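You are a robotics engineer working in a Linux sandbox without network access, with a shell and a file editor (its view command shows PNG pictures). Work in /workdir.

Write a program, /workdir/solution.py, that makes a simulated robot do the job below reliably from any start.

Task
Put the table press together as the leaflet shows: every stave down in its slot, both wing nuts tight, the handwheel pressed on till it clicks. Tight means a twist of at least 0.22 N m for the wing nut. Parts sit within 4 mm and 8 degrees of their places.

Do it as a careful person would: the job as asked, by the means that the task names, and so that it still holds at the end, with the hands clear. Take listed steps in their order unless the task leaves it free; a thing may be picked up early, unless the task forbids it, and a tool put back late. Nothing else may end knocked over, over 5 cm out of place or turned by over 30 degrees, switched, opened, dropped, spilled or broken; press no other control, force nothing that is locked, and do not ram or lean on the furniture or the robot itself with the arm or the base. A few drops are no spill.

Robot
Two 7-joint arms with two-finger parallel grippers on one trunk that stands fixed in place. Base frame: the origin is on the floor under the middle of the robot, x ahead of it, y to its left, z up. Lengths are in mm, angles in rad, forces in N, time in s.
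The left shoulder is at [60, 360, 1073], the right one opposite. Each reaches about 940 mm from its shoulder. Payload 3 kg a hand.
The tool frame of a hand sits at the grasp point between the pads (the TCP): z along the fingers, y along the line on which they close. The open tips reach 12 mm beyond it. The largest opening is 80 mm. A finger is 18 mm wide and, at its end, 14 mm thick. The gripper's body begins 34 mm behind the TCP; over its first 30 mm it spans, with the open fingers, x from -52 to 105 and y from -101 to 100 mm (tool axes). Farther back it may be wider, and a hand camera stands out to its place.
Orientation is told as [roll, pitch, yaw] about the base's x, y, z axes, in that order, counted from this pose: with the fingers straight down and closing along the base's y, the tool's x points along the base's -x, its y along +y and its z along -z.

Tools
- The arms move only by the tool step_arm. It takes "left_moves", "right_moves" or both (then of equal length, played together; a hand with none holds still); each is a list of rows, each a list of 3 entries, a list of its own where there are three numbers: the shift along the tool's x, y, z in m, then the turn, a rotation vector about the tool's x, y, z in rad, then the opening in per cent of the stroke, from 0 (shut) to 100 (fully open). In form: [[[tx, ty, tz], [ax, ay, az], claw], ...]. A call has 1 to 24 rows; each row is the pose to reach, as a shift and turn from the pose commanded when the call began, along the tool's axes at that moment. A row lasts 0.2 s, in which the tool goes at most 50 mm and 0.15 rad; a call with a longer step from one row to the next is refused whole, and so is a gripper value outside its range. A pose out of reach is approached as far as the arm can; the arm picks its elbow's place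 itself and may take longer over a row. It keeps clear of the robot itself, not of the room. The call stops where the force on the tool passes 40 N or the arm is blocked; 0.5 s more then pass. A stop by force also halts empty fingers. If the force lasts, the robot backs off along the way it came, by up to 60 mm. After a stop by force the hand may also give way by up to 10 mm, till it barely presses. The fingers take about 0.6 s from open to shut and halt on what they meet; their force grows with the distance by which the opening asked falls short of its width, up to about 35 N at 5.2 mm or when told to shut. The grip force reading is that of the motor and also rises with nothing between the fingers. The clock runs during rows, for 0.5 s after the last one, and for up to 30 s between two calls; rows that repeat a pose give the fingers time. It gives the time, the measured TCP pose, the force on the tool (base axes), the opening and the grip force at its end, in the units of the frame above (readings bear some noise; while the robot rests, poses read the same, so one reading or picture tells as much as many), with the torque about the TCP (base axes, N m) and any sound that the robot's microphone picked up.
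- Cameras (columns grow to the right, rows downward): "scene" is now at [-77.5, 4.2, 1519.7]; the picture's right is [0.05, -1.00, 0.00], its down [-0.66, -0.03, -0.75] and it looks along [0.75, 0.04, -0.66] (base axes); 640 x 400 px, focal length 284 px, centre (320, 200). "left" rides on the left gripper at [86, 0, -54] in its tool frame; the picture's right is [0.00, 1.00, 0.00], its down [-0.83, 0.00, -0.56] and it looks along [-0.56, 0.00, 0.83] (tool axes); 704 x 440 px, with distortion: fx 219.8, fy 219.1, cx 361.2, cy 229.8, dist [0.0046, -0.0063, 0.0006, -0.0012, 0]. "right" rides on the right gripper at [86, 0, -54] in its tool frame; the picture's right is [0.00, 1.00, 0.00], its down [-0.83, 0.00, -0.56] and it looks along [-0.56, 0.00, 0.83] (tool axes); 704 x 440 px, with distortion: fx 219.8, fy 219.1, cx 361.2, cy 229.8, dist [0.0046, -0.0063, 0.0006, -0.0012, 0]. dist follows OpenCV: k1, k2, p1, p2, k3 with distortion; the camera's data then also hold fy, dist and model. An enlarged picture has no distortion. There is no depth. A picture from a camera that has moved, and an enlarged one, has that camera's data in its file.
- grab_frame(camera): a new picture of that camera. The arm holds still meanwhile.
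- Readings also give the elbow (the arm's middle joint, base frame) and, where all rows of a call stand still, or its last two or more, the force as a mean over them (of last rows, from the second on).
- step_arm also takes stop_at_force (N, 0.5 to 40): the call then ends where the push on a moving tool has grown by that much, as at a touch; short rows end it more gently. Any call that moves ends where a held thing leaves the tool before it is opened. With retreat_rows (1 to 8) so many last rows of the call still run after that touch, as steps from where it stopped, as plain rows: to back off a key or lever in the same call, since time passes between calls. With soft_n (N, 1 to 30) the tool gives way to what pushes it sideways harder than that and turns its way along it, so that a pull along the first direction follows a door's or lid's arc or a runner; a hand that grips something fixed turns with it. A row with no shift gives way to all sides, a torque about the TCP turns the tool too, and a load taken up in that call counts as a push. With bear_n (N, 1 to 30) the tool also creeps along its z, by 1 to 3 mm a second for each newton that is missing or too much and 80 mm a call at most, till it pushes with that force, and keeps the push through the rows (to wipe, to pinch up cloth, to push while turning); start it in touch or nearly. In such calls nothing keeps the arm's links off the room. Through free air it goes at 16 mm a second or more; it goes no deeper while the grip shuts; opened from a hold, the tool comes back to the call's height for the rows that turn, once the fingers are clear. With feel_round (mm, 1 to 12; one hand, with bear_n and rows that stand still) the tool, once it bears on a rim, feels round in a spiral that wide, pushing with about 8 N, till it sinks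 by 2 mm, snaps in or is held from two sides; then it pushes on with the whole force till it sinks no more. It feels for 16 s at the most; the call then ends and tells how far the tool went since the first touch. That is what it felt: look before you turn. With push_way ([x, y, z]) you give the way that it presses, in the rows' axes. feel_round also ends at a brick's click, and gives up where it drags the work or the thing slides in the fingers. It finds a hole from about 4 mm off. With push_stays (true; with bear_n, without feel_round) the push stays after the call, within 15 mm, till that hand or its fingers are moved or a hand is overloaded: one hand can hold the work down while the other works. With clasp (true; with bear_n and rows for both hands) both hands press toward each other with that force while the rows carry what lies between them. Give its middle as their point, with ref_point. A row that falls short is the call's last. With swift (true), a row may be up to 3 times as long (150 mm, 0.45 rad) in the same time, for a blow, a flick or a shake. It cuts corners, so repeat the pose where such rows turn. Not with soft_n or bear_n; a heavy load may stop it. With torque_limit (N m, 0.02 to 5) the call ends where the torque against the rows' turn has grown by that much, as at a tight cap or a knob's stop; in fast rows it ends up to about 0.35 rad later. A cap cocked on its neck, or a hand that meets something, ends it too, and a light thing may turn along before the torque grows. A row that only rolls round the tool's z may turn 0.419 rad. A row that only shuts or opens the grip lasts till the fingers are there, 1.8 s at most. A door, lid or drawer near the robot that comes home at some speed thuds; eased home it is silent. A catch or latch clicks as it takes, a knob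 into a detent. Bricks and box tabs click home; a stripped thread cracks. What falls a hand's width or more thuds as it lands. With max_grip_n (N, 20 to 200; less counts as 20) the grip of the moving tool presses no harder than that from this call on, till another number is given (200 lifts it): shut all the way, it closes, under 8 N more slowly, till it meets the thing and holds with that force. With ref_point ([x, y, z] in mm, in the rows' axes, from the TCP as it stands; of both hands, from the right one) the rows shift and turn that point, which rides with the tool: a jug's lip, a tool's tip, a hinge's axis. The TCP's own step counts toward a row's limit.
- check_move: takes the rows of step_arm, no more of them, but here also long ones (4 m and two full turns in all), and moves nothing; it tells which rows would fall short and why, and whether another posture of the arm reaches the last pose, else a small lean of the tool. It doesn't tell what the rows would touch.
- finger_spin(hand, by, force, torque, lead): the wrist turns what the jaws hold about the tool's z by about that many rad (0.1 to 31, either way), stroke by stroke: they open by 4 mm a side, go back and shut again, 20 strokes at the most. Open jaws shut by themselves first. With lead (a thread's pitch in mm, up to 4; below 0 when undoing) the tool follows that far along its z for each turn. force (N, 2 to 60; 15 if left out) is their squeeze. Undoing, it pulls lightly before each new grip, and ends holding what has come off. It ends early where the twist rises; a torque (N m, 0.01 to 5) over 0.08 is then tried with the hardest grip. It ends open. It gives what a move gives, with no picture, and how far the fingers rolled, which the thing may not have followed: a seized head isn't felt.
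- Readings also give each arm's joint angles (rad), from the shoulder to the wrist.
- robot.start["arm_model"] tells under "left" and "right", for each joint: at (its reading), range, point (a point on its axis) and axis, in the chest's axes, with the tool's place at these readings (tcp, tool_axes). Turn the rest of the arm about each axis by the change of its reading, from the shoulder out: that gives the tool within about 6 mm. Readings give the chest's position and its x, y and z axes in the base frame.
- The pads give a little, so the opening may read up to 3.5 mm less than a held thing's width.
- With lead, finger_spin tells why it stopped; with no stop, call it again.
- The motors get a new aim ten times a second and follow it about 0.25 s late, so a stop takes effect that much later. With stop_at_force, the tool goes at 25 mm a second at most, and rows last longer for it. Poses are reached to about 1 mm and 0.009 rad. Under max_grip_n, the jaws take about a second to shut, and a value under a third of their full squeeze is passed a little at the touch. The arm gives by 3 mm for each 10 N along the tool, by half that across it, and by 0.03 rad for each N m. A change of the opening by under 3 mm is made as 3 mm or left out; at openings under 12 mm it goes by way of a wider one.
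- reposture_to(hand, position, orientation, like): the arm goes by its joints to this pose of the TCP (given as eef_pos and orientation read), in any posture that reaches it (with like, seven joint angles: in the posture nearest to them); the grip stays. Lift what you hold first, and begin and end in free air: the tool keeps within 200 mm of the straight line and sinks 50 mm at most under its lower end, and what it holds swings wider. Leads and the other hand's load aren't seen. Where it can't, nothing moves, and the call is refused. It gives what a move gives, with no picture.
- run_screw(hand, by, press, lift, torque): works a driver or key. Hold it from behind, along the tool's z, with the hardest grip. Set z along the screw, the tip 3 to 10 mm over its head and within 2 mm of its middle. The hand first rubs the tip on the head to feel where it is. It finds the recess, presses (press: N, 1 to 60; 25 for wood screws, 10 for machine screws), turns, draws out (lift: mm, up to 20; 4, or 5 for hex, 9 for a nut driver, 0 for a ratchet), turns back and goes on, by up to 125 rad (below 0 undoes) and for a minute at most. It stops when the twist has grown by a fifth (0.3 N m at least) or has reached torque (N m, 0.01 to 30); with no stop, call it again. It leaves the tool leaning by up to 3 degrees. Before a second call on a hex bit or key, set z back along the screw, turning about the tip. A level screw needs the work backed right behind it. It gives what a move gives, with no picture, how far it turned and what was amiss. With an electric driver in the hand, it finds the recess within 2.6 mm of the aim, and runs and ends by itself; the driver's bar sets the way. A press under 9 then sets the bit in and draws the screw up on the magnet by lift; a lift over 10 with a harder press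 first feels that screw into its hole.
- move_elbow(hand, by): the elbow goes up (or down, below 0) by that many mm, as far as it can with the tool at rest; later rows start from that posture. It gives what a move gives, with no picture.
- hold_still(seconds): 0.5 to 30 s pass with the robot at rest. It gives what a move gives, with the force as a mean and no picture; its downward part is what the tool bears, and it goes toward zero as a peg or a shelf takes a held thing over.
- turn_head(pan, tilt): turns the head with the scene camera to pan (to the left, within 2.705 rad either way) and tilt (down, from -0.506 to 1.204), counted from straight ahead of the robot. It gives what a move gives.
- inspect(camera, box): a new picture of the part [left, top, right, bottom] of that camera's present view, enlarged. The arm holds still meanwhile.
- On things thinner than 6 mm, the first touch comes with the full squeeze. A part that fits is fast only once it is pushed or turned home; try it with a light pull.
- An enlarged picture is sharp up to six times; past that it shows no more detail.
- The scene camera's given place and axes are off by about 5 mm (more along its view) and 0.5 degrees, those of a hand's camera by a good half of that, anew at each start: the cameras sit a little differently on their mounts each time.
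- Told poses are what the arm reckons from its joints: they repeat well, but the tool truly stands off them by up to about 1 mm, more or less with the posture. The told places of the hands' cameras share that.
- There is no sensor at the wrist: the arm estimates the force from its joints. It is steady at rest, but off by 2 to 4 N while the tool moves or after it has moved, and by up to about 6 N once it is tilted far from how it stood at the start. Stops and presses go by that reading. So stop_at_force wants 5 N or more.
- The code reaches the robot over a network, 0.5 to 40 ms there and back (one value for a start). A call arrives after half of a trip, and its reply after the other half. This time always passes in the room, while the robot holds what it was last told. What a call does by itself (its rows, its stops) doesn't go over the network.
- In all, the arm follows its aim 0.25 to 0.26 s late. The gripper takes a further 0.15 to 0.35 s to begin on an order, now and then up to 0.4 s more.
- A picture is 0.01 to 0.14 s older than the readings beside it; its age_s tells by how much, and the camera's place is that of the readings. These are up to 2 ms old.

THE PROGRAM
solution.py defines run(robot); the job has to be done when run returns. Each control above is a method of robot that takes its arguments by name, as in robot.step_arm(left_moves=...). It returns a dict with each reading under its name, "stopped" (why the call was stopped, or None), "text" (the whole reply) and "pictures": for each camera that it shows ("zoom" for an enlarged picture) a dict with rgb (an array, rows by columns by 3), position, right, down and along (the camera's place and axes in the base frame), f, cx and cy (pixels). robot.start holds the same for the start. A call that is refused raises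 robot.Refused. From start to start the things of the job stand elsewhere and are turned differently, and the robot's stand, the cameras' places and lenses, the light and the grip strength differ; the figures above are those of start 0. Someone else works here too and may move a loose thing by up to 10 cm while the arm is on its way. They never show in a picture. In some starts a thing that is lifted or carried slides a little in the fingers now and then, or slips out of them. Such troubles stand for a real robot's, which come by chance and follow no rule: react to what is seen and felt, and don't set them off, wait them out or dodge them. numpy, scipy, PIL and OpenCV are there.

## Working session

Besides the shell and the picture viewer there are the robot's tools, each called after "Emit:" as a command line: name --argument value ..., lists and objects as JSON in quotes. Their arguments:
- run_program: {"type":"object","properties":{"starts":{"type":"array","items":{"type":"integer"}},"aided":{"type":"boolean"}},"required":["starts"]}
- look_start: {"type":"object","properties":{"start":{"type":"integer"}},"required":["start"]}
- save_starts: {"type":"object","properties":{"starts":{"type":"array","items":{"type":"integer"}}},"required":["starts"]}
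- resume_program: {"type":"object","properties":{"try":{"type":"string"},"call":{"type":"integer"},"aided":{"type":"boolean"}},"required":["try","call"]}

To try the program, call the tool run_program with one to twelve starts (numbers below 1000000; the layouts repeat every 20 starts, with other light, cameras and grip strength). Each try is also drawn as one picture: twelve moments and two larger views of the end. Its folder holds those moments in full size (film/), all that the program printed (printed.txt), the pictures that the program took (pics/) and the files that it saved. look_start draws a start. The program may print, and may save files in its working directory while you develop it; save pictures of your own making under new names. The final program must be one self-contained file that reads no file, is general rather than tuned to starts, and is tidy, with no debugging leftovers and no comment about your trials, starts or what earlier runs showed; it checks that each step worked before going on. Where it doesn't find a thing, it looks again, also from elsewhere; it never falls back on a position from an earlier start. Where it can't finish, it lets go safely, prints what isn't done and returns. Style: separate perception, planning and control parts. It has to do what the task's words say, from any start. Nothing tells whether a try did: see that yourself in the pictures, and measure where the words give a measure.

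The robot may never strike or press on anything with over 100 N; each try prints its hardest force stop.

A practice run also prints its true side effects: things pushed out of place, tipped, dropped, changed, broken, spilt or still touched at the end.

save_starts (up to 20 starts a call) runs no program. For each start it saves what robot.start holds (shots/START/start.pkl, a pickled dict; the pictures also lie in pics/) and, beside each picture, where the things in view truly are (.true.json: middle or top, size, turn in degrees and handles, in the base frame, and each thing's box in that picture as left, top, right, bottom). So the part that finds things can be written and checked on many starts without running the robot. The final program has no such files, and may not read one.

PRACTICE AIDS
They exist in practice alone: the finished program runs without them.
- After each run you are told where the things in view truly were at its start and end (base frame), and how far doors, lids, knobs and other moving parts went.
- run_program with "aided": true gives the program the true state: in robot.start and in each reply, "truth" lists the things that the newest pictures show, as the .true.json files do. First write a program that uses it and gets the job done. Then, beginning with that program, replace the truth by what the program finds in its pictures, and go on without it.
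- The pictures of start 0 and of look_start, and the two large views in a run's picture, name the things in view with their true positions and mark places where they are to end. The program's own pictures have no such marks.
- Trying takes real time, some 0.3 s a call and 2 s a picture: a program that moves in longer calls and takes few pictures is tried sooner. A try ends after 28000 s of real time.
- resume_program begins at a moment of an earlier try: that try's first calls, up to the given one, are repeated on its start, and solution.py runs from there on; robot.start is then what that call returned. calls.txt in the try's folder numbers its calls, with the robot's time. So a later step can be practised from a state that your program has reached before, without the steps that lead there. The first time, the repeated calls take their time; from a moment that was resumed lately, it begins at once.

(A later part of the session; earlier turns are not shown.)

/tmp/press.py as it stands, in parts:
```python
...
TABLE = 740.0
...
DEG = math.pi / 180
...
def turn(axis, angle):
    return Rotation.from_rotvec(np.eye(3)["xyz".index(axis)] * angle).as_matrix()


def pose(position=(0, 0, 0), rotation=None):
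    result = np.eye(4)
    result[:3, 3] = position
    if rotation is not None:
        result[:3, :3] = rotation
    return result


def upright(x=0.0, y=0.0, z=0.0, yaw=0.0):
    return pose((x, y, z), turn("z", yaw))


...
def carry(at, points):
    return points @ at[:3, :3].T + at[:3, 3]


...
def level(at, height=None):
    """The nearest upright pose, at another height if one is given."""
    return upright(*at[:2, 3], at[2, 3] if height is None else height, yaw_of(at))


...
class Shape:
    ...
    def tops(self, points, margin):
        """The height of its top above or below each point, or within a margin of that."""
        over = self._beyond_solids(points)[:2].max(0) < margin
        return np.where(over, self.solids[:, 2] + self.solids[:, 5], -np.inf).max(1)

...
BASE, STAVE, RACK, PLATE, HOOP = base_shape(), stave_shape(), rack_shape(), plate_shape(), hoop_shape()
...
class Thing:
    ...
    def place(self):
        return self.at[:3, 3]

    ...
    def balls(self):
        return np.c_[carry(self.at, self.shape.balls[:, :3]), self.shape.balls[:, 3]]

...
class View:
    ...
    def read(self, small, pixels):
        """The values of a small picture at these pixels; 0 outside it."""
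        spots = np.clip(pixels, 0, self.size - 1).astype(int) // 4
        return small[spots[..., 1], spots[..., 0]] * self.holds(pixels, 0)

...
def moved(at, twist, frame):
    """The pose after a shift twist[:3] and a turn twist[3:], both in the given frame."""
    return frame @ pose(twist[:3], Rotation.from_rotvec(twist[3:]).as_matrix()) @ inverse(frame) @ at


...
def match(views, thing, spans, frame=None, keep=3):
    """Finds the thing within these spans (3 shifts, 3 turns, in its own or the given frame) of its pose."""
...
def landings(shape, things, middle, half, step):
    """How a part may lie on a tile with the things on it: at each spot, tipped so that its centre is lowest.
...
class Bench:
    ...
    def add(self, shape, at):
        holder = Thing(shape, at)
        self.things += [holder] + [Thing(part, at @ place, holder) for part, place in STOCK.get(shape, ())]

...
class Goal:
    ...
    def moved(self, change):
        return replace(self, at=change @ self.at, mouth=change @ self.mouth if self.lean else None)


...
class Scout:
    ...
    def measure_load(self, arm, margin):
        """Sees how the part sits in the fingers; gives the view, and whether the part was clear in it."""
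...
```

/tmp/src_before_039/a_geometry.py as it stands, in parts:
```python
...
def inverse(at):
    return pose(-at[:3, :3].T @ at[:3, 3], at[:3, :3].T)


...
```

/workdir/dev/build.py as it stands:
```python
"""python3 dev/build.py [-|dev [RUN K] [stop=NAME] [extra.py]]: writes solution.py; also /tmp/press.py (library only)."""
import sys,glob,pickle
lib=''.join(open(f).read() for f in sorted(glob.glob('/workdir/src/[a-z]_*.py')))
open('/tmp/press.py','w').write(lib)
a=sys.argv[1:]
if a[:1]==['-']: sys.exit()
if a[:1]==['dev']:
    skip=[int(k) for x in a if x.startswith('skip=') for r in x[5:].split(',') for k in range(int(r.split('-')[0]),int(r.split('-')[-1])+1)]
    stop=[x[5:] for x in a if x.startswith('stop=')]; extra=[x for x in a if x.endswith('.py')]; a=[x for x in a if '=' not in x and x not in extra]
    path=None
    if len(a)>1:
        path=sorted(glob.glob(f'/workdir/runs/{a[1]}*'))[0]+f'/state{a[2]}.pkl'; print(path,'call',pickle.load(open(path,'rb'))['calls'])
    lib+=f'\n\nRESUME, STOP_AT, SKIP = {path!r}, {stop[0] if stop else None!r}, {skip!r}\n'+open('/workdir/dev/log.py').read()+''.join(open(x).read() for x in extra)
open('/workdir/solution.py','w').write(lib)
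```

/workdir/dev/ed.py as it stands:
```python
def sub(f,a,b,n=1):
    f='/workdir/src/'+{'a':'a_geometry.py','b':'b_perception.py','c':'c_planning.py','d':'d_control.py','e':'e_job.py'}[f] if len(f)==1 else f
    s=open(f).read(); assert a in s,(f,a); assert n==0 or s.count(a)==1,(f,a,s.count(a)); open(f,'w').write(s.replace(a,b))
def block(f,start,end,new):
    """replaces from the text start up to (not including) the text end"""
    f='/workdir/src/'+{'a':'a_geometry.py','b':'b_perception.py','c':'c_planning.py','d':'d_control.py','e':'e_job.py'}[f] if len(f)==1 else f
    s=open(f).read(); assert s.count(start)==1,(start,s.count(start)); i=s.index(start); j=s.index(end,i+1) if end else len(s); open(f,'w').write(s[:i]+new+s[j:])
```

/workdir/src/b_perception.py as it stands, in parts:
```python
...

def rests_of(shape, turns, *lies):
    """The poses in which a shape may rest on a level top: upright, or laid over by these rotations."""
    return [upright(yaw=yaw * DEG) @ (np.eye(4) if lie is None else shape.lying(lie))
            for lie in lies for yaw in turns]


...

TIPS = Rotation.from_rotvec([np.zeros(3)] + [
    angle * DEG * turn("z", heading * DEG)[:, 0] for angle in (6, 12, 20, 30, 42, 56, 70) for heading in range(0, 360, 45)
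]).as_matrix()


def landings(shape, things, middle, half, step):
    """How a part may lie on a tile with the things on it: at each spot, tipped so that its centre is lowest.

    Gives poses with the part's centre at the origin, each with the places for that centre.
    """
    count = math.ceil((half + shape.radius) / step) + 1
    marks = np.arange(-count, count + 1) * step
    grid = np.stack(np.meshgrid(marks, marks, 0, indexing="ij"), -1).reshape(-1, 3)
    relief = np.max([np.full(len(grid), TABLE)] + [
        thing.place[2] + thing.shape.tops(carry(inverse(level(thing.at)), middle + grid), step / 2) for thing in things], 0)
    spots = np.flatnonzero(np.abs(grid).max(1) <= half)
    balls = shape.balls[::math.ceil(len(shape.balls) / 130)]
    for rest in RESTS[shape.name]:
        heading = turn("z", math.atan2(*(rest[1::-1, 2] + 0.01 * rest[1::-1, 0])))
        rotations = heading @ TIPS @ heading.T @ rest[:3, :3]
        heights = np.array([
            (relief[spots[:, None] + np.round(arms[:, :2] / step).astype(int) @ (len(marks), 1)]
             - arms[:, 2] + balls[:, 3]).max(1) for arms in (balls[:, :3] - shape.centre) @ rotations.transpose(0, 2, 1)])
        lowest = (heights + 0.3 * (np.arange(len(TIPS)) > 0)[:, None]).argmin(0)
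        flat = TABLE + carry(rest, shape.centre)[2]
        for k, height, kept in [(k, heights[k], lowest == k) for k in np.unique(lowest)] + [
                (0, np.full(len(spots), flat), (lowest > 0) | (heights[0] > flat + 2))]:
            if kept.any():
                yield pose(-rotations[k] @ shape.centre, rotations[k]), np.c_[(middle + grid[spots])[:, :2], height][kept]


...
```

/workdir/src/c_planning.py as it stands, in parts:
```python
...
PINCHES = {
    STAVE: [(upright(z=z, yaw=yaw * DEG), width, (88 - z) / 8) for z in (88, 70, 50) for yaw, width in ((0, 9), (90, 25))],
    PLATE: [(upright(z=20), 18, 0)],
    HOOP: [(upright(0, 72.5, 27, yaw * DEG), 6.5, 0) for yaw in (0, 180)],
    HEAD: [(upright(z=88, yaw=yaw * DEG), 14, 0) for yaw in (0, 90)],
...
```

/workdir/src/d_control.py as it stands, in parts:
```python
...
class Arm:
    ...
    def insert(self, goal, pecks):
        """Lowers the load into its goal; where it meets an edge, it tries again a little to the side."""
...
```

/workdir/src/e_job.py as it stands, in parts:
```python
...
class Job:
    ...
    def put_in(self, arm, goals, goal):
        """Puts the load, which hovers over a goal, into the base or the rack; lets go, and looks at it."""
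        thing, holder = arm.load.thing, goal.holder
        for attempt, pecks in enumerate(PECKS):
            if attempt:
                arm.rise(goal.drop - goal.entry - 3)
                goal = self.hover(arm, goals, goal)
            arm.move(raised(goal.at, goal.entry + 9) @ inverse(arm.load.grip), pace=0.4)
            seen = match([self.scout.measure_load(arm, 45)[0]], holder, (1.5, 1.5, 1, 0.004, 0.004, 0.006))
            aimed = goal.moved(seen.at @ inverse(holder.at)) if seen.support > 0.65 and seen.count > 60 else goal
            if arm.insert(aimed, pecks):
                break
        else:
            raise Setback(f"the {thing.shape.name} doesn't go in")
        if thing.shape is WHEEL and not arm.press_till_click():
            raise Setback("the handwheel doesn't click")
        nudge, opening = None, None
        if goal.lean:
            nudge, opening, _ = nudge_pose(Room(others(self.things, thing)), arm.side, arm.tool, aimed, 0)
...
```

```bash
cd /workdir; python3 - <<'E'
import sys; sys.path.insert(0,'dev')
from ed import *
sub('e','''            seen = match([self.scout.measure_load(arm, 45)[0]], holder, (1.5, 1.5, 1, 0.004, 0.004, 0.006))
            aimed = goal.moved(seen.at @ inverse(holder.at)) if seen.support > 0.65 and seen.count > 60 else goal
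''','''            aimed = goal.moved(drift_of(holder, self.scout.measure_load(arm, 45)[0]))
''')
sub('b','''def rests_of(shape''','''def drift_of(holder, view):
    """The small change that takes the base or the rack to where a close view shows it; none if that is unclear."""
    near, far = (match([view], holder, (span, span, 1, 0.004, 0.004, 0.006)) for span in (1.5, 5))
    seen = far if far.support > near.support + 0.15 else near
    return seen.at @ inverse(holder.at) if seen.support > 0.65 and seen.count > 60 else np.eye(4)


def rests_of(shape''')
E
sed -n '330,500p' src/a_geometry.py; cat /tmp/t6.py; cat /tmp/f2.py; cat dev/rescue.py; cat dev/refind.py; ls runs/037_start117/*.pkl | grep fallen
```

```text
    shape = Shape("board")
    shape.block((0, 0, 6), (64.7, 61.5, 6), edges=14, pitch=20)
    for x, y in product((-35, 35), (-32, 32)):
        shape.barrel(x, y, 7.5, 12, PEG_TOP)
        shape.barrel(x, y, 3, PEG_TOP, PEG_TOP + 5)
    return shape


def washer_shape():
    shape = Shape("washer", ROUND)
    for radius, z, count in ((13, WASHER_HEIGHT, 32), (13, 0, 32), (5.1, WASHER_HEIGHT, 16)):
        shape.circle((0, 0, z), radius, count)
    shape.barrel(0, 0, 13, 0, WASHER_HEIGHT, bore=4.5)
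    return shape


def nut_shape():
    """The wings lie along x."""
    shape = Shape("wing nut", 2)
    for radius, z, count in ((9, 12, 20), (9, 0, 20), (5.1, 12, 16)):
        shape.circle((0, 0, z), radius, count)
    shape.line((0, 0, 0), (0, 0, 12), 4, rod=9)
    shape.barrel(0, 0, 9, 0, 12)
    wing = np.array([[9, 2.9], [16.8, 6.2], [23.1, 14.6], [21.3, 22.6], [14.8, 22.6], [9, 13]])
    for side in (-1, 1):
        for y in (-1.7, 1.7):
            corners = np.c_[side * wing[:, 0], np.full(len(wing), y), wing[:, 1]]
            for a, b in zip(corners, corners[1:]):
                shape.line(a, b, 3)
        shape.block((side * 14, 0, 11), (5, 1.7, 4), pitch=0)
        shape.block((side * 18, 0, 17.5), (3.5, 1.7, 5), pitch=5)
    return shape


def wheel_shape():
    shape = Shape("handwheel", 6)
    shape.circle((0, 0, 6.2), 40, 40, rod=4.8)
    shape.barrel(0, 0, 43, 3, 9.5, bore=37)
    shape.circle((0, 0, 30), 10.9, 16)
    shape.line((0, 0, 12), (0, 0, 28), 6, rod=13.1)
    shape.barrel(0, 0, 13, 0, 28)
    for k in range(6):
        at = upright(z=6.8, yaw=k * 60 * DEG)
        shape.line(carry(at, np.array([15, 0, 0])), carry(at, np.array([34, 0, 0])), 3, rod=2.8)
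    return shape


def leaflet_shape():
    shape = Shape("leaflet")
    shape.outline(np.array([[0, -212, 2], [0, 212, 2], [147, 212, 268], [147, -212, 268]]), 24)
    for z in range(20, 270, 40):
        shape.block((0.55 * z + 8, 0, z - 10), (6, 210, 10), pitch=30)
    return shape


def pads_shape():
    """The edges of the black pads on the wide open fingers, in the tool's frame."""
    shape = Shape("pads")
    for y in (-1, 1):
        shape.line((9, 49.3 * y, -3), (9, 49.3 * y, 10), 8)
        shape.line((-8, 48.55 * y, -3.85), (8, 48.55 * y, -3.85), 8)
        shape.line((-9, 41.5 * y, -3.85), (-9, 47.5 * y, -3.85), 6)
        shape.line((9, 42.5 * y, 10.85), (9, 48.3 * y, 10.85), 6)
        shape.block((0, 44.5 * y, 3.5), (8, 3.5, 6.5), pitch=0)
    return shape


BASE, STAVE, RACK, PLATE, HOOP = base_shape(), stave_shape(), rack_shape(), plate_shape(), hoop_shape()
HEAD, BOARD, WASHER, NUT, WHEEL = head_shape(), board_shape(), washer_shape(), nut_shape(), wheel_shape()
LEAFLET, PADS = leaflet_shape(), pads_shape()

STOCK = {
    RACK: [(STAVE, place) for place in RACK_PLACES],
    BOARD: [(part, upright(x, y, PEG_TOP, 90 * DEG)) for part, x in ((WASHER, -35), (NUT, 35)) for y in (32, -32)],
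}
STAVE_FLIPPED = pose(2 * STAVE.centre, turn("x", math.pi))


def slot_place(bearing):
    """A stave's pose in the slot at this bearing (degrees, 0 is opposite the spout)."""
    return upright(yaw=bearing * DEG) @ upright(SLOT_RADIUS, 0, SLOT_FLOOR, 90 * DEG)


STAVE_TOP = SLOT_FLOOR + 2 * STAVE_HALF[2]
BEAM_TOP = POST_SHOULDER + BEAM_HIGH - BEAM_LOW
SIDES = (("left", POST_Y), ("right", -POST_Y))
# The leaflet's steps: a name, a kind of part, and its seat in the base's frame.
STEPS = [
    ("the strainer plate", PLATE, upright(z=PLATE_FLOOR)),
    *((f"the stave at {bearing} degrees", STAVE, slot_place(bearing))
      for bearing in (0, 30, -30, 60, -60, -90, 90, 120, -120, 150, -150, 180)),
    ("the hoop", HOOP, upright(z=STAVE_TOP - HOOP_LEDGE)),
    ("the press head", HEAD, upright(z=POST_SHOULDER - BEAM_LOW)),
    *((f"the {side} washer", WASHER, upright(0, y, BEAM_TOP)) for side, y in SIDES),
    *((f"the {side} wing nut", NUT, upright(0, y, BEAM_TOP + WASHER_HEIGHT)) for side, y in SIDES),
    ("the handwheel", WHEEL, upright(z=POST_SHOULDER - BEAM_LOW + SPINDLE_TOP - WHEEL_SOCKET)),
]


@dataclass(eq=False)
class Thing:
    """A shape at a pose; it may sit in a holder, stand for several things seen as one, or have gone astray.

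    Its misses are the arms and tool poses with which a transfer of it has failed.
    """
    shape: Shape
    at: np.ndarray
    holder: "Thing" = None
    includes: tuple = ()
    astray: bool = False
    misses: list = field(default_factory=list)

    @property
    def place(self):
        return self.at[:3, 3]

    @property
    def centre(self):
        return carry(self.at, self.shape.centre)

    @property
    def toppled(self):
        return lean_of(self.at) > 6 * DEG

    def sits_in(self, seat):
        """Whether it is down in a seat; a wing nut may be anywhere on its thread."""
        offset, play = (self.at - seat)[:3, 3], THREAD_LENGTH + 4 if self.shape is NUT else 3.2
        return np.hypot(*offset[:2]) < 4 and abs(offset[2]) < play and not self.toppled

    def balls(self):
        return np.c_[carry(self.at, self.shape.balls[:, :3]), self.shape.balls[:, 3]]

    def surroundings(self, margin):
        points = carry(self.at, self.shape.edges[:, :3])
        return np.vstack([points + step for step in np.vstack([np.eye(3), -np.eye(3)]) * margin])


def others(things, *these):
    return [thing for thing in things if thing not in these]


@lru_cache(maxsize=None)
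def hand_shape(opening):
    """The gripper with the arm's last link, in the tool's frame."""
    boxes = [
        ((-20, -102, -52), (20, 102, -34)),         # the body, in three tiers
        ((-25, -104, -72), (25, 104, -52)),
        ((-32, -104, -102), (32, 104, -72)),
        ((-52, -17, -82), (-19, 17, -40)),          # the box on its back
        ((20, -6, -100), (80, 6, -66)),             # the camera's stalk
        ((76, -13, -84), (107, 13, -48)),           # the camera
        ((-40, -105, -148), (40, 105, -102)),       # cable and handle
        ((-45, -45, -255), (45, 45, -102)),         # the last link
    ]
    for x, inner, outer, back, front in ((9, 0, 14, -8, 12), (9.5, 6, 21, -16, -8), (10.5, 13, 25, -34, -16)):
        near, far = opening / 2 + inner, opening / 2 + outer
        boxes += [((-x, near, back), (x, far, front)), ((-x, -far, back), (x, -near, front))]
    shape = Shape("hand")
    for low, high in np.array(boxes, float):
        shape.block((low + high) / 2, (high - low) / 2, pitch=500)
    return shape


@lru_cache(maxsize=None)
def fingers_shape(opening):
    shape = Shape("fingers")
    shape.solids = hand_shape(opening).solids[-6:] + (0, 0, 0, 1, 1, 1, 0, 0)
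    return shape
import sys; sys.path.insert(0,'/workdir/dev')
from viz import *
def loadcase(f):
    d=pickle.load(open(f,'rb')); scr=[Thing(SHAPES[n],a) for n,a in d['screens'] if n in SHAPES]
    thing=Thing(SHAPES[d['name']],np.eye(4),astray=True); V=[]
    for p,at,fing in d['views']:
        v=View(p,np.eye(4),scr+([Thing(fingers_shape(80),fing)] if fing is not None else [])); v.at=at; V.append(v)
    return d,thing,V
if __name__=='__main__':
  for f in sorted(glob.glob('/workdir/runs/029*/fallen*.pkl')):
    d=pickle.load(open(f,'rb')); print(f[14:],d['name'],np.round(d['area']).tolist(),len(d['views']),[ (t['centre'],t.get('tilt')) for t in d['truth'] or [] if t['name']==d['name'] and (t['centre'][2]<775 or d['name']!='stave')])
import sys; sys.path.insert(0,'/tmp')
from t6 import *
for f in sys.argv[1:]:
    d,thing,V=loadcase(f); t0=time.time(); m=find_fallen(thing,V,d['area'],d['likely']); c=carry(m.at,thing.shape.centre)
    T=[t for t in d['truth'] or [] if t['name']==d['name']]; t=min(T,key=lambda t:np.linalg.norm(t['centre']-c)) if T else None
    print(f[5:],show(m.at),f's={m.support:.2f} {time.time()-t0:.0f}s',t and (t['centre']-c,t['tilt']),flush=True)
"""python3 dev/rescue.py i n: plans the recorded drop cases offline"""
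import sys; sys.path.insert(0,'/workdir/dev')
from viz import *
import press
def bench_from(screens):
    b=Bench(); b.things+=[Thing(SHAPES[n],a) for n,a in screens]
    for t in b.things:
        if t.shape in GRIPS: b.lodge(t,t.at)
        if t.shape in (WASHER,NUT) and not t.holder and abs(t.place[2]-TABLE-PEG_TOP)<3: t.holder=b.one(BOARD)
    return b
def rescue(b,thing,most=14):
    out=[]
    for k in range(most):
        steps=[s for s in STEPS if s[1] is thing.shape and not b.seated(*s[1:])]
        goals=goals_for(thing.shape,b.base,steps[0][2]); t0=time.time()
        t=plan_next(b.things,[thing],goals)
        if not t: return out+[f'NONE({time.time()-t0:.0f}s)']
        who='SELF' if t.thing is thing else (t.thing.holder.shape.name if t.thing.holder else 'loose ')+t.thing.shape.name[:2]
        how=(('wipe' if t.grip.cost>=45 else 'push') if not t.grip.width else 'drag')+str((t.goal.at-t.start)[:2,3].round()) if t.dragged else '>'+(t.goal.holder.shape.name if t.goal.holder else 'table')
        out.append(f'{who}{how}:{t.cost:.0f}({time.time()-t0:.0f}s)')
        b.lodge(t.thing,t.goal.rest)
        if thing.holder or (t.thing is thing and not thing.toppled and not t.dragged): return out
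    return out+['LONG']
if __name__=='__main__':
    C=pickle.load(open('/workdir/dev/plancases.pkl','rb'))
    for f,name,at,screens in (C[int(sys.argv[1])::int(sys.argv[2])] if sys.argv[1].isdigit() else [c for c in C if any(a in c[0] for a in sys.argv[1:])]):
        b=bench_from(screens); thing=Thing(SHAPES[name],at); b.things.append(thing); b.lodge(thing,at)
        print(f,name,(thing.centre-b.base.place).round(),f'lean{lean_of(thing.at)/DEG:.0f} in{len(b.held_by(b.base))}',*rescue(b,thing),flush=True)
# development only: resumes at a recorded drop case, chosen by the clock
import glob
def run(robot):
    job = Job(robot)
    for f, name, at, screens in pickle.load(open('/workdir/dev/plancases.pkl', 'rb')):
        run_, call = {'106a': ('031_start106', 825), '106b': ('031_start106', 869)}.get(f) or (f.split('/')[0], int(f.split('fallen')[1]))
        clock = float(open(f'/workdir/runs/{run_}/calls.txt').read().split('\n')[call - 1].split()[1])
        if abs(clock - robot.start['clock']) < 0.3: break
    else: print('no case', robot.start['clock']); return
    d = pickle.load(open(sorted(glob.glob(f'/workdir/runs/{run_}/state*.pkl'))[0], 'rb')); d['things'] = []; d['tight'] = []; d['calls'] = call
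    restore(job, d); b = job.bench
    for a in job.body.arms.values(): a.aim, a.opening = a.tool, a.width
    b.things += [Thing(SHAPES[n], a) for n, a in screens]
    for t in b.things:
        if t.shape in GRIPS: b.lodge(t, t.at)
        if t.shape in (WASHER, NUT) and not t.holder and abs(t.place[2] - TABLE - PEG_TOP) < 3: t.holder = b.one(BOARD)
        if t.shape is NUT and t.holder is b.base: job.tight.append(t)
    thing = Thing(SHAPES[name], at); b.things.append(thing); b.lodge(thing, at); say('CASE', f)
    try:
        for _ in range(8):
            if thing.holder is not b.base: job.persist(job.advance, job.scout.take_stock)
    except (SystemExit, Setback) as e: say('FAILED', e)
    say(f"end clock={LOG.get('clock')} real={time.time()-LOG['t0']:.0f}")
MAX_REAL = 1500
runs/037_start117/fallen1015.pkl
runs/037_start117/fallen1031.pkl
runs/037_start117/fallen1050.pkl
runs/037_start117/fallen1066.pkl
runs/037_start117/fallen1082.pkl
runs/037_start117/fallen1110.pkl
runs/037_start117/fallen1126.pkl
runs/037_start117/fallen449.pkl
runs/037_start117/fallen462.pkl
runs/037_start117/fallen765.pkl
runs/037_start117/fallen781.pkl
runs/037_start117/fallen797.pkl
runs/037_start117/fallen825.pkl
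runs/037_start117/fallen841.pkl
runs/037_start117/fallen860.pkl
runs/037_start117/fallen876.pkl
runs/037_start117/fallen892.pkl
runs/037_start117/fallen920.pkl
runs/037_start117/fallen936.pkl
runs/037_start117/fallen955.pkl
runs/037_start117/fallen971.pkl
runs/037_start117/fallen987.pkl
```

```bash
cd /workdir; python3 dev/build.py -; awk 'length>120{print FILENAME": "FNR": "length}' src/*.py; python3 - <<'E'
import ast,re,collections
s=open('/tmp/press.py').read(); t=ast.parse(s)
words=collections.Counter(re.findall(r'[A-Za-z_]\w*',s))
names=set()
for n in ast.walk(t):
    if isinstance(n,(ast.FunctionDef,ast.ClassDef)): names.add(n.name)
    if isinstance(n,ast.Name) and isinstance(n.ctx,ast.Store): names.add(n.id)
    if isinstance(n,ast.arg): names.add(n.arg)
    if isinstance(n,ast.alias): names.add((n.asname or n.name).split('.')[0])
print([n for n in names if words[n]<2])
# unused locals / args
for f in ast.walk(t):
    if isinstance(f,ast.FunctionDef):
        st={n.id for n in ast.walk(f) if isinstance(n,ast.Name) and isinstance(n.ctx,ast.Store)}|{a.arg for a in f.args.args}
        ld={n.id for n in ast.walk(f) if isinstance(n,ast.Name) and isinstance(n.ctx,ast.Load)}
        u=st-ld-{'_','self'}
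        if u: print(f.name,u)
E
sed -n '268,290p' src/b_perception.py
```

```text
src/b_perception.py: 357: 122
src/b_perception.py: 370: 124
src/b_perception.py: 378: 122
src/b_perception.py: 384: 122
src/c_planning.py: 255: 123
['__post_init__']
    eye = carry(inverse(stave.at), view.at[:3, 3])
    side = np.linspace(*((math.copysign(STAVE_HALF[0], eye[0]), 0, z) for z in (1.5, 98.5)), 98)
    aside = max((0, -1.2, 1.2, -2.4, 2.4), key=lambda y: fit(stave.at @ upright(y=y)).support - 0.03 * abs(y))
    slides = np.arange(-24, 29, 1.5)
    found = [fit(stave.at @ upright(y=aside, z=-by)) for by in slides]
    unmoved, far = found[np.abs(slides).argmin()], np.abs(slides) > 4
    wood = np.median(tints(unmoved.at), 0)
    foreign = np.array([(np.linalg.norm(tints(m.at) - wood, axis=1) > 0.22).sum() for m in found]) * (abs(eye[0]) > 30)
    doubts = 0.7 * foreign + 0.06 * unmoved.count * far + 0.4 * np.maximum(-slides, 0)
    best = np.argmax([(m.support - 0.5) * m.count for m in found] - doubts)
    return found[best] if far[best] else unmoved


def match_held(view, thing, tool):
    """The pose of a part in the fingers: where it was, unless the picture clearly shows that it has slid."""
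    if thing.shape is STAVE and abs(thing.at[:3, 1] @ tool[:3, 1]) > 0.7:
        return match_edge_on(view, thing, tool)
    spin, swing = 0.01 if thing.shape.symmetry == ROUND else 0.08, min(12 / thing.shape.radius, 0.4)
    found = match([view], thing, (3, 0.7, 3, 0.025, 0.06, spin), tool)
    for spans in ((14, 1, 20, 0.03, 0.35, spin), (5, 2, 7, swing, swing, swing)):
        slid = match([view], thing, spans, tool) if found.support < 0.8 else found
        found = slid if slid.support > found.support + 0.1 else found
    if thing.shape.symmetry > 2:
```

```bash
cd /workdir; python3 - <<'E'
import sys; sys.path.insert(0,'dev')
from ed import *
block('b','TIPS = Rotation.from_rotvec(','def landings(','''TIPS = Rotation.from_rotvec([np.zeros(3)] + [
    angle * DEG * turn("z", heading * DEG)[:, 0]
    for angle in (6, 12, 20, 30, 42, 56, 70) for heading in range(0, 360, 45)]).as_matrix()


''')
sub('b','''    relief = np.max([np.full(len(grid), TABLE)] + [
        thing.place[2] + thing.shape.tops(carry(inverse(level(thing.at)), middle + grid), step / 2) for thing in things], 0)
''','''    tops = [thing.place[2] + thing.shape.tops(carry(inverse(level(thing.at)), middle + grid), step / 2)
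            for thing in things]
    relief = np.maximum(np.max(tops, 0), TABLE)
''')
sub('b','''        heights = np.array([
            (relief[spots[:, None] + np.round(arms[:, :2] / step).astype(int) @ (len(marks), 1)]
             - arms[:, 2] + balls[:, 3]).max(1) for arms in (balls[:, :3] - shape.centre) @ rotations.transpose(0, 2, 1)])
''','''        heights = np.array([(relief[spots[:, None] + np.round(arms[:, :2] / step).astype(int) @ (len(marks), 1)]
                             - arms[:, 2] + balls[:, 3]).max(1)
                            for arms in (balls[:, :3] - shape.centre) @ rotations.transpose(0, 2, 1)])
''')
sub('b','''                yield pose(-rotations[k] @ shape.centre, rotations[k]), np.c_[(middle + grid[spots])[:, :2], height][kept]
''','''                places = np.c_[(middle + grid[spots])[:, :2], height]
                yield pose(-rotations[k] @ shape.centre, rotations[k]), places[kept]
''')
sub('c','''    STAVE: [(upright(z=z, yaw=yaw * DEG), width, (88 - z) / 8) for z in (88, 70, 50) for yaw, width in ((0, 9), (90, 25))],
''','''    STAVE: [(upright(z=z, yaw=yaw * DEG), width, (88 - z) / 8)
            for z in (88, 70, 50) for yaw, width in ((0, 9), (90, 25))],
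''')
E
awk 'length>120{print FILENAME": "FNR": "length}' src/*.py; python3 dev/build.py dev; timeout 250 python3 /tmp/f2.py runs/039_start114/fallen3*.pkl runs/039_start114/fallen[78]*.pkl
```

```text
039_start114/fallen367.pkl [590.77 119.15 743.07] r[ -89.75   -3.33 -117.37] s=0.86 14s None
039_start114/fallen383.pkl [679.6   72.91 744.5 ] r[  90.      0.   -117.26] s=0.93 11s None
039_start114/fallen787.pkl [ 758.38 -351.61  759.65] r[-0.16 -2.08 91.7 ] s=0.56 59s None
039_start114/fallen800.pkl [ 757.72 -351.49  759.91] r[-1.17 -1.4  92.96] s=0.63 19s None
```

Emit:
run_program --starts '[121,122,123,124,125,126,127,128,129,130,135]'

```text
start 121: the program ran to its end; ended at 1085 s after 672 calls; force stops 0; side effects: none; picture: runs/040_start121/film.png
truly, at the start (base frame, mm): strainer plate middle [909.0, 346.0, 754.0], turned -3.0 degrees; hoop middle [894.0, 192.0, 755.0], turned 88.0 degrees; press head middle [867.0, -139.0, 797.0], turned 84.0 degrees; stave middle [623.0, 410.0, 798.0], turned -82.0 degrees; stave middle [629.0, 364.0, 798.0], turned -82.0 degrees; stave middle [635.0, 319.0, 798.0], turned -82.0 degrees; stave middle [641.0, 273.0, 798.0], turned -82.0 degrees; stave middle [668.0, 416.0, 798.0], turned -82.0 degrees; stave middle [674.0, 370.0, 798.0], turned -82.0 degrees; stave middle [681.0, 325.0, 798.0], turned -82.0 degrees; stave middle [687.0, 279.0, 798.0], turned -82.0 degrees; stave middle [714.0, 422.0, 798.0], turned -82.0 degrees; stave middle [720.0, 377.0, 798.0], turned -82.0 degrees; stave middle [726.0, 331.0, 798.0], turned -82.0 degrees; stave middle [732.0, 285.0, 798.0], turned -82.0 degrees; washer middle [609.0, -238.0, 762.0], turned -85.0 degrees
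truly, at the end (base frame, mm): strainer plate middle [790.0, 50.0, 797.0], turned -78.0 degrees; hoop middle [790.0, 50.0, 876.0], turned 104.0 degrees; press head middle [789.0, 51.0, 955.0], turned 90.0 degrees; stave middle [727.0, 50.0, 825.0], turned -180.0 degrees; stave middle [790.0, 113.0, 825.0], turned -90.0 degrees; stave middle [790.0, -12.0, 825.0], turned -90.0 degrees; stave middle [844.0, 18.0, 825.0], turned 150.0 degrees; stave middle [736.0, 19.0, 825.0], turned -150.0 degrees; stave middle [759.0, -4.0, 825.0], turned -120.0 degrees; stave middle [822.0, -4.0, 825.0], turned -59.0 degrees; stave middle [844.0, 81.0, 825.0], turned -150.0 degrees; stave middle [736.0, 81.0, 825.0], turned -30.0 degrees; stave middle [759.0, 104.0, 825.0], turned 120.0 degrees; stave middle [821.0, 104.0, 825.0], turned -120.0 degrees; stave middle [853.0, 50.0, 825.0], turned 0.0 degrees; washer middle [790.0, 152.0, 942.0], turned -90.0 degrees
........................................................................................................................................................................................................................................................................................................................................................................................................................................................................................................................................................................................................................................................................................................................................................................................................................................................................................................................................................................................................................................................................................................................................................................................................................................................................................................................................................................................................................................................................................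...........................................................................................................................................................................................................................................................................................................................................................................................................................................................................................................................................................................................................................................................................................................................................................................................................................................................................................................................................................................................................................................................................................................

start 122: the program ran to its end; ended at 1040 s after 638 calls; force stops 0; side effects: none; picture: runs/040_start122/film.png
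truly, at the start (base frame, mm): strainer plate middle [768.0, 515.0, 754.0], turned 134.0 degrees; hoop middle [893.0, 301.0, 755.0], turned -143.0 degrees; press head middle [846.0, -248.0, 797.0], turned -93.0 degrees; stave middle [602.0, 388.0, 798.0], turned -92.0 degrees; stave middle [601.0, 342.0, 798.0], turned -92.0 degrees; stave middle [600.0, 296.0, 798.0], turned -92.0 degrees; stave middle [599.0, 250.0, 798.0], turned -92.0 degrees; stave middle [648.0, 387.0, 798.0], turned -92.0 degrees; stave middle [647.0, 341.0, 798.0], turned -92.0 degrees; stave middle [646.0, 295.0, 798.0], turned -92.0 degrees; stave middle [645.0, 249.0, 798.0], turned -92.0 degrees; stave middle [694.0, 385.0, 798.0], turned -92.0 degrees; stave middle [693.0, 339.0, 798.0], turned -92.0 degrees; stave middle [692.0, 293.0, 798.0], turned -92.0 degrees; stave middle [691.0, 247.0, 798.0], turned -92.0 degrees; washer middle [621.0, -192.0, 762.0], turned -86.0 degrees
truly, at the end (base frame, mm): strainer plate middle [790.0, 49.0, 797.0], turned 104.0 degrees; hoop middle [790.0, 50.0, 877.0], turned -159.0 degrees; press head middle [790.0, 50.0, 955.0], turned -90.0 degrees; stave middle [728.0, 50.0, 825.0], turned 180.0 degrees; stave middle [790.0, 113.0, 825.0], turned -90.0 degrees; stave middle [790.0, -12.0, 825.0], turned -90.0 degrees; stave middle [821.0, 104.0, 825.0], turned -120.0 degrees; stave middle [736.0, 18.0, 825.0], turned -150.0 degrees; stave middle [736.0, 81.0, 825.0], turned -30.0 degrees; stave middle [821.0, -5.0, 825.0], turned -60.0 degrees; stave middle [844.0, 81.0, 825.0], turned -150.0 degrees; stave middle [759.0, -4.0, 825.0], turned 60.0 degrees; stave middle [758.0, 104.0, 825.0], turned 120.0 degrees; stave middle [844.0, 19.0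, 825.0], turned 150.0 degrees; stave middle [853.0, 50.0, 825.0], turned -180.0 degrees; washer middle [790.0, 151.0, 942.0], turned -135.0 degrees
...........................................................................................................................................................................................................................................................................................................................................................................................................................................................................................................................................................................................................................................................................................................................................................................................................................................................................................................................................................................................................................................................................................................................................................................................................................................................................................................................................................................................................................................................................................................................................................................................................................................................................................................................................................................................................................................................................................................................................................................................................................................................................................................................................................................................................................................................................................................................................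........................................................................................................................................................................................................................................................

start 123: the program ran to its end; ended at 1130 s after 691 calls; force stops 0; side effects: none; picture: runs/040_start123/film.png
truly, at the start (base frame, mm): strainer plate middle [715.0, 432.0, 754.0], turned 108.0 degrees; hoop middle [889.0, 295.0, 755.0], turned 176.0 degrees; press head middle [865.0, -224.0, 797.0], turned 106.0 degrees; stave middle [618.0, 287.0, 798.0], turned -79.0 degrees; stave middle [627.0, 242.0, 798.0], turned -79.0 degrees; stave middle [636.0, 196.0, 798.0], turned -79.0 degrees; stave middle [645.0, 151.0, 798.0], turned -79.0 degrees; stave middle [663.0, 296.0, 798.0], turned -79.0 degrees; stave middle [672.0, 250.0, 798.0], turned -79.0 degrees; stave middle [681.0, 205.0, 798.0], turned -79.0 degrees; stave middle [690.0, 160.0, 798.0], turned -79.0 degrees; stave middle [709.0, 305.0, 798.0], turned -79.0 degrees; stave middle [718.0, 259.0, 798.0], turned -79.0 degrees; stave middle [726.0, 214.0, 798.0], turned -79.0 degrees; stave middle [735.0, 169.0, 798.0], turned -79.0 degrees; washer middle [601.0, -359.0, 762.0], turned -83.0 degrees
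truly, at the end (base frame, mm): strainer plate middle [791.0, 0.0, 797.0], turned 79.0 degrees; hoop middle [790.0, 0.0, 876.0], turned 161.0 degrees; press head middle [791.0, 0.0, 955.0], turned 90.0 degrees; stave middle [728.0, 0.0, 825.0], turned -180.0 degrees; stave middle [790.0, 62.0, 825.0], turned -90.0 degrees; stave middle [790.0, -62.0, 825.0], turned -90.0 degrees; stave middle [844.0, 32.0, 825.0], turned -150.0 degrees; stave middle [736.0, -31.0, 825.0], turned -150.0 degrees; stave middle [759.0, -54.0, 825.0], turned -120.0 degrees; stave middle [821.0, -54.0, 825.0], turned -60.0 degrees; stave middle [853.0, 0.0, 825.0], turned 180.0 degrees; stave middle [736.0, 32.0, 825.0], turned -30.0 degrees; stave middle [759.0, 55.0, 825.0], turned -60.0 degrees; stave middle [821.0, 54.0, 825.0], turned -121.0 degrees; stave middle [844.0, -31.0, 825.0], turned 150.0 degrees; washer middle [791.0, 102.0, 942.0], turned 64.0 degrees
............................................................................................................................................................................................................................................................................................................................................................................................................................................................................................................................................................................................................................................................................................................................................................................................................................................................................................................................................................................................................................................................................................................................................................................................................................................................................................................................................................................................................................................................................................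.......................................................................................................................................................................................................................................................................................................................................................................................................................................................................................................................................................................................................................................................................................................................................................................................................................................................................................................................................................................................................................................................................................................

start 124: the program ran to its end; ended at 1513 s after 924 calls; force stops 0; side effects: none; picture: runs/040_start124/film.png
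truly, at the start (base frame, mm): strainer plate middle [896.0, 489.0, 754.0], turned 119.0 degrees; hoop middle [891.0, 282.0, 755.0], turned -15.0 degrees; press head middle [925.0, -336.0, 797.0], turned -84.0 degrees; stave middle [604.0, 478.0, 798.0], turned -86.0 degrees; stave middle [607.0, 432.0, 798.0], turned -86.0 degrees; stave middle [610.0, 386.0, 798.0], turned -86.0 degrees; stave middle [613.0, 340.0, 798.0], turned -86.0 degrees; stave middle [650.0, 481.0, 798.0], turned -86.0 degrees; stave middle [653.0, 435.0, 798.0], turned -86.0 degrees; stave middle [656.0, 389.0, 798.0], turned -86.0 degrees; stave middle [659.0, 343.0, 798.0], turned -86.0 degrees; stave middle [696.0, 484.0, 798.0], turned -86.0 degrees; stave middle [699.0, 438.0, 798.0], turned -86.0 degrees; stave middle [702.0, 392.0, 798.0], turned -86.0 degrees; stave middle [705.0, 346.0, 798.0], turned -86.0 degrees; washer middle [717.0, -289.0, 762.0], turned -70.0 degrees
truly, at the end (base frame, mm): strainer plate middle [791.0, 99.0, 797.0], turned 104.0 degrees; hoop middle [790.0, 100.0, 876.0], turned 15.0 degrees; press head middle [789.0, 101.0, 955.0], turned -90.0 degrees; stave middle [727.0, 100.0, 825.0], turned -180.0 degrees; stave middle [790.0, 163.0, 825.0], turned -90.0 degrees; stave middle [758.0, 154.0, 825.0], turned -60.0 degrees; stave middle [845.0, 69.0, 825.0], turned 150.0 degrees; stave middle [736.0, 68.0, 825.0], turned -150.0 degrees; stave middle [735.0, 131.0, 825.0], turned -30.0 degrees; stave middle [821.0, 46.0, 825.0], turned 120.0 degrees; stave middle [844.0, 131.0, 825.0], turned -150.0 degrees; stave middle [759.0, 45.0, 825.0], turned 60.0 degrees; stave middle [790.0, 37.0, 825.0], turned -90.0 degrees; stave middle [821.0, 154.0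, 825.0], turned -120.0 degrees; stave middle [853.0, 100.0, 825.0], turned -180.0 degrees; washer middle [790.0, 201.0, 942.0], turned -44.0 degrees
..........................................................................................................................................................................................................................................................................................................................................................................................................................................................................................................................................................................................................................................................................................................................................................................................................................................................................................................................................................................................................................................................................................................................................................................................................................................................................................................................................................................................................................................................................................................................................................................................................................................................................................................................................................................................................................................................................................................................................................................................................................................................................................................................................................................................................................................................................................................................................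.........................................................................................................................................................................................................................................................

start 125: the program ran to its end; ended at 1387 s after 865 calls; force stops 0; side effects: none; picture: runs/040_start125/film.png
truly, at the start (base frame, mm): strainer plate middle [846.0, 456.0, 754.0], turned 51.0 degrees; hoop middle [923.0, 247.0, 755.0], turned -99.0 degrees; press head middle [930.0, -233.0, 797.0], turned -68.0 degrees; stave middle [692.0, 259.0, 798.0], turned -106.0 degrees; stave middle [679.0, 214.0, 798.0], turned -106.0 degrees; stave middle [667.0, 170.0, 798.0], turned -106.0 degrees; stave middle [654.0, 126.0, 798.0], turned -106.0 degrees; stave middle [736.0, 246.0, 798.0], turned -106.0 degrees; stave middle [724.0, 202.0, 798.0], turned -106.0 degrees; stave middle [711.0, 158.0, 798.0], turned -106.0 degrees; stave middle [699.0, 113.0, 798.0], turned -106.0 degrees; stave middle [780.0, 234.0, 798.0], turned -106.0 degrees; stave middle [768.0, 189.0, 798.0], turned -106.0 degrees; stave middle [755.0, 145.0, 798.0], turned -106.0 degrees; stave middle [743.0, 101.0, 798.0], turned -106.0 degrees; washer middle [717.0, -226.0, 762.0], turned -127.0 degrees
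truly, at the end (base frame, mm): strainer plate middle [840.0, -1.0, 797.0], turned 21.0 degrees; hoop middle [841.0, 0.0, 876.0], turned -128.0 degrees; press head middle [840.0, 1.0, 955.0], turned -90.0 degrees; stave middle [778.0, 0.0, 825.0], turned -180.0 degrees; stave middle [786.0, -31.0, 825.0], turned -150.0 degrees; stave middle [840.0, -62.0, 825.0], turned -90.0 degrees; stave middle [871.0, 54.0, 825.0], turned -119.0 degrees; stave middle [808.0, -54.0, 825.0], turned -120.0 degrees; stave middle [809.0, 54.0, 825.0], turned 120.0 degrees; stave middle [840.0, 63.0, 825.0], turned -90.0 degrees; stave middle [894.0, -31.0, 825.0], turned 150.0 degrees; stave middle [786.0, 31.0, 825.0], turned 150.0 degrees; stave middle [871.0, -54.0, 825.0], turned -59.0 degrees; stave middle [894.0, 32.0, 825.0], turned -150.0 degrees; stave middle [902.0, 0.0, 825.0], turned 1.0 degrees; washer middle [840.0, 102.0, 942.0], turned -180.0 degrees
.........................................................................................................................................................................................................................................................................................................................................................................................................................................................................................................................................................................................................................................................................................................................................................................................................................................................................................................................................................................................................................................................................................................................................................................................................................................................................................................................................................................................................................................................................................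..........................................................................................................................................................................................................................................................................................................................................................................................................................................................................................................................................................................................................................................................................................................................................................................................................................................................................................................................................................................................................................................................................................................

start 126: the program ran to its end; ended at 1351 s after 826 calls; force stops 0; side effects: none; picture: runs/040_start126/film.png
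truly, at the start (base frame, mm): strainer plate middle [919.0, 292.0, 754.0], turned -11.0 degrees; hoop middle [874.0, 55.0, 755.0], turned 180.0 degrees; press head middle [883.0, -358.0, 797.0], turned 94.0 degrees; stave middle [604.0, 111.0, 798.0], turned -71.0 degrees; stave middle [619.0, 68.0, 798.0], turned -71.0 degrees; stave middle [634.0, 24.0, 798.0], turned -71.0 degrees; stave middle [648.0, -20.0, 798.0], turned -71.0 degrees; stave middle [648.0, 126.0, 798.0], turned -71.0 degrees; stave middle [663.0, 82.0, 798.0], turned -71.0 degrees; stave middle [677.0, 39.0, 798.0], turned -71.0 degrees; stave middle [692.0, -5.0, 798.0], turned -71.0 degrees; stave middle [692.0, 141.0, 798.0], turned -71.0 degrees; stave middle [706.0, 97.0, 798.0], turned -71.0 degrees; stave middle [721.0, 53.0, 798.0], turned -71.0 degrees; stave middle [736.0, 10.0, 798.0], turned -71.0 degrees; washer middle [677.0, -417.0, 762.0], turned -103.0 degrees
truly, at the end (base frame, mm): strainer plate middle [791.0, -99.0, 797.0], turned -40.0 degrees; hoop middle [791.0, -100.0, 876.0], turned -133.0 degrees; press head middle [790.0, -100.0, 955.0], turned 90.0 degrees; stave middle [736.0, -131.0, 825.0], turned -150.0 degrees; stave middle [759.0, -154.0, 825.0], turned -120.0 degrees; stave middle [790.0, -162.0, 825.0], turned -90.0 degrees; stave middle [844.0, -131.0, 825.0], turned -30.0 degrees; stave middle [736.0, -68.0, 825.0], turned -30.0 degrees; stave middle [759.0, -46.0, 825.0], turned -60.0 degrees; stave middle [821.0, -46.0, 825.0], turned -120.0 degrees; stave middle [853.0, -100.0, 825.0], turned 0.0 degrees; stave middle [727.0, -100.0, 825.0], turned 0.0 degrees; stave middle [822.0, -154.0, 825.0], turned -60.0 degrees; stave middle [790.0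, -37.0, 825.0], turned 90.0 degrees; stave middle [844.0, -68.0, 825.0], turned -150.0 degrees; washer middle [791.0, 2.0, 942.0], turned -15.0 degrees
.......................................................................................................................................................................................................................................................................................................................................................................................................................................................................................................................................................................................................................................................................................................................................................................................................................................................................................................................................................................................................................................................................................................................................................................................................................................................................................................................................................................................................................................................................................................................................................................................................................................................................................................................................................................................................................................................................................................................................................................................................................................................................................................................................................................................................................................................................................................................................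............................................................................................................................................................................................................................................................

start 127: the program ran to its end; ended at 1878 s after 1073 calls; force stops 4, the hardest at 40 N; side effects: none; picture: runs/040_start127/film.png
truly, at the start (base frame, mm): strainer plate middle [798.0, 549.0, 754.0], turned -1.0 degrees; hoop middle [835.0, 299.0, 755.0], turned 96.0 degrees; press head middle [848.0, -152.0, 797.0], turned -87.0 degrees; stave middle [591.0, 340.0, 798.0], turned -90.0 degrees; stave middle [591.0, 294.0, 798.0], turned -90.0 degrees; stave middle [591.0, 248.0, 798.0], turned -90.0 degrees; stave middle [591.0, 202.0, 798.0], turned -90.0 degrees; stave middle [637.0, 340.0, 798.0], turned -90.0 degrees; stave middle [637.0, 294.0, 798.0], turned -90.0 degrees; stave middle [637.0, 248.0, 798.0], turned -90.0 degrees; stave middle [637.0, 202.0, 798.0], turned -90.0 degrees; stave middle [683.0, 340.0, 798.0], turned -90.0 degrees; stave middle [683.0, 294.0, 798.0], turned -90.0 degrees; stave middle [683.0, 248.0, 798.0], turned -90.0 degrees; stave middle [683.0, 202.0, 798.0], turned -90.0 degrees; washer middle [640.0, -208.0, 762.0], turned -82.0 degrees
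truly, at the end (base frame, mm): strainer plate middle [791.0, 50.0, 797.0], turned -46.0 degrees; hoop middle [790.0, 50.0, 876.0], turned 127.0 degrees; press head middle [790.0, 50.0, 955.0], turned -90.0 degrees; stave middle [727.0, 50.0, 825.0], turned -180.0 degrees; stave middle [790.0, 113.0, 825.0], turned -90.0 degrees; stave middle [790.0, -12.0, 825.0], turned -90.0 degrees; stave middle [821.0, -5.0, 825.0], turned -60.0 degrees; stave middle [735.0, 19.0, 825.0], turned 30.0 degrees; stave middle [735.0, 81.0, 825.0], turned -30.0 degrees; stave middle [821.0, 104.0, 825.0], turned -120.0 degrees; stave middle [844.0, 81.0, 825.0], turned -149.0 degrees; stave middle [759.0, -4.0, 825.0], turned 60.0 degrees; stave middle [759.0, 104.0, 825.0], turned 120.0 degrees; stave middle [844.0, 19.0, 825.0], turned 150.0 degrees; stave middle [853.0, 50.0, 825.0], turned -179.0 degrees; washer middle [790.0, 152.0, 942.0], turned -135.0 degrees
.......................................................................................................................................................................................................................................................................................................................................................................................................................................................................................................................................................................................................................................................................................................................................................................................................................................................................................................................................................................................................................................................................................................................................................................................................................................................................................................................................................................................................................................................................................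............................................................................................................................................................................................................................................................................................................................................................................................................................................................................................................................................................................................................................................................................................................................................................................................................................................................................................................................................................................................................................................................................................................

start 128: the program ran to its end; ended at 1142 s after 687 calls; force stops 0; side effects: none; picture: runs/040_start128/film.png
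truly, at the start (base frame, mm): strainer plate middle [792.0, 395.0, 754.0], turned 151.0 degrees; hoop middle [884.0, 194.0, 755.0], turned 82.0 degrees; press head middle [955.0, -411.0, 797.0], turned 123.0 degrees; stave middle [613.0, 274.0, 798.0], turned -95.0 degrees; stave middle [609.0, 228.0, 798.0], turned -95.0 degrees; stave middle [605.0, 182.0, 798.0], turned -95.0 degrees; stave middle [601.0, 136.0, 798.0], turned -95.0 degrees; stave middle [659.0, 270.0, 798.0], turned -95.0 degrees; stave middle [655.0, 224.0, 798.0], turned -95.0 degrees; stave middle [651.0, 178.0, 798.0], turned -95.0 degrees; stave middle [647.0, 132.0, 798.0], turned -95.0 degrees; stave middle [704.0, 266.0, 798.0], turned -95.0 degrees; stave middle [701.0, 220.0, 798.0], turned -95.0 degrees; stave middle [697.0, 175.0, 798.0], turned -95.0 degrees; stave middle [693.0, 129.0, 798.0], turned -95.0 degrees; washer middle [694.0, -382.0, 762.0], turned -106.0 degrees
truly, at the end (base frame, mm): strainer plate middle [791.0, -50.0, 797.0], turned -119.0 degrees; hoop middle [790.0, -49.0, 876.0], turned 67.0 degrees; press head middle [789.0, -49.0, 955.0], turned 90.0 degrees; stave middle [727.0, -50.0, 825.0], turned 180.0 degrees; stave middle [790.0, 12.0, 825.0], turned -90.0 degrees; stave middle [790.0, -113.0, 825.0], turned -90.0 degrees; stave middle [821.0, 4.0, 825.0], turned -121.0 degrees; stave middle [736.0, -82.0, 825.0], turned -150.0 degrees; stave middle [759.0, -104.0, 825.0], turned -120.0 degrees; stave middle [821.0, -104.0, 825.0], turned -60.0 degrees; stave middle [844.0, -19.0, 825.0], turned -150.0 degrees; stave middle [736.0, -19.0, 825.0], turned -30.0 degrees; stave middle [759.0, 4.0, 825.0], turned 120.0 degrees; stave middle [844.0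, -81.0, 825.0], turned 150.0 degrees; stave middle [853.0, -50.0, 825.0], turned 0.0 degrees; washer middle [790.0, 52.0, 942.0], turned -15.0 degrees
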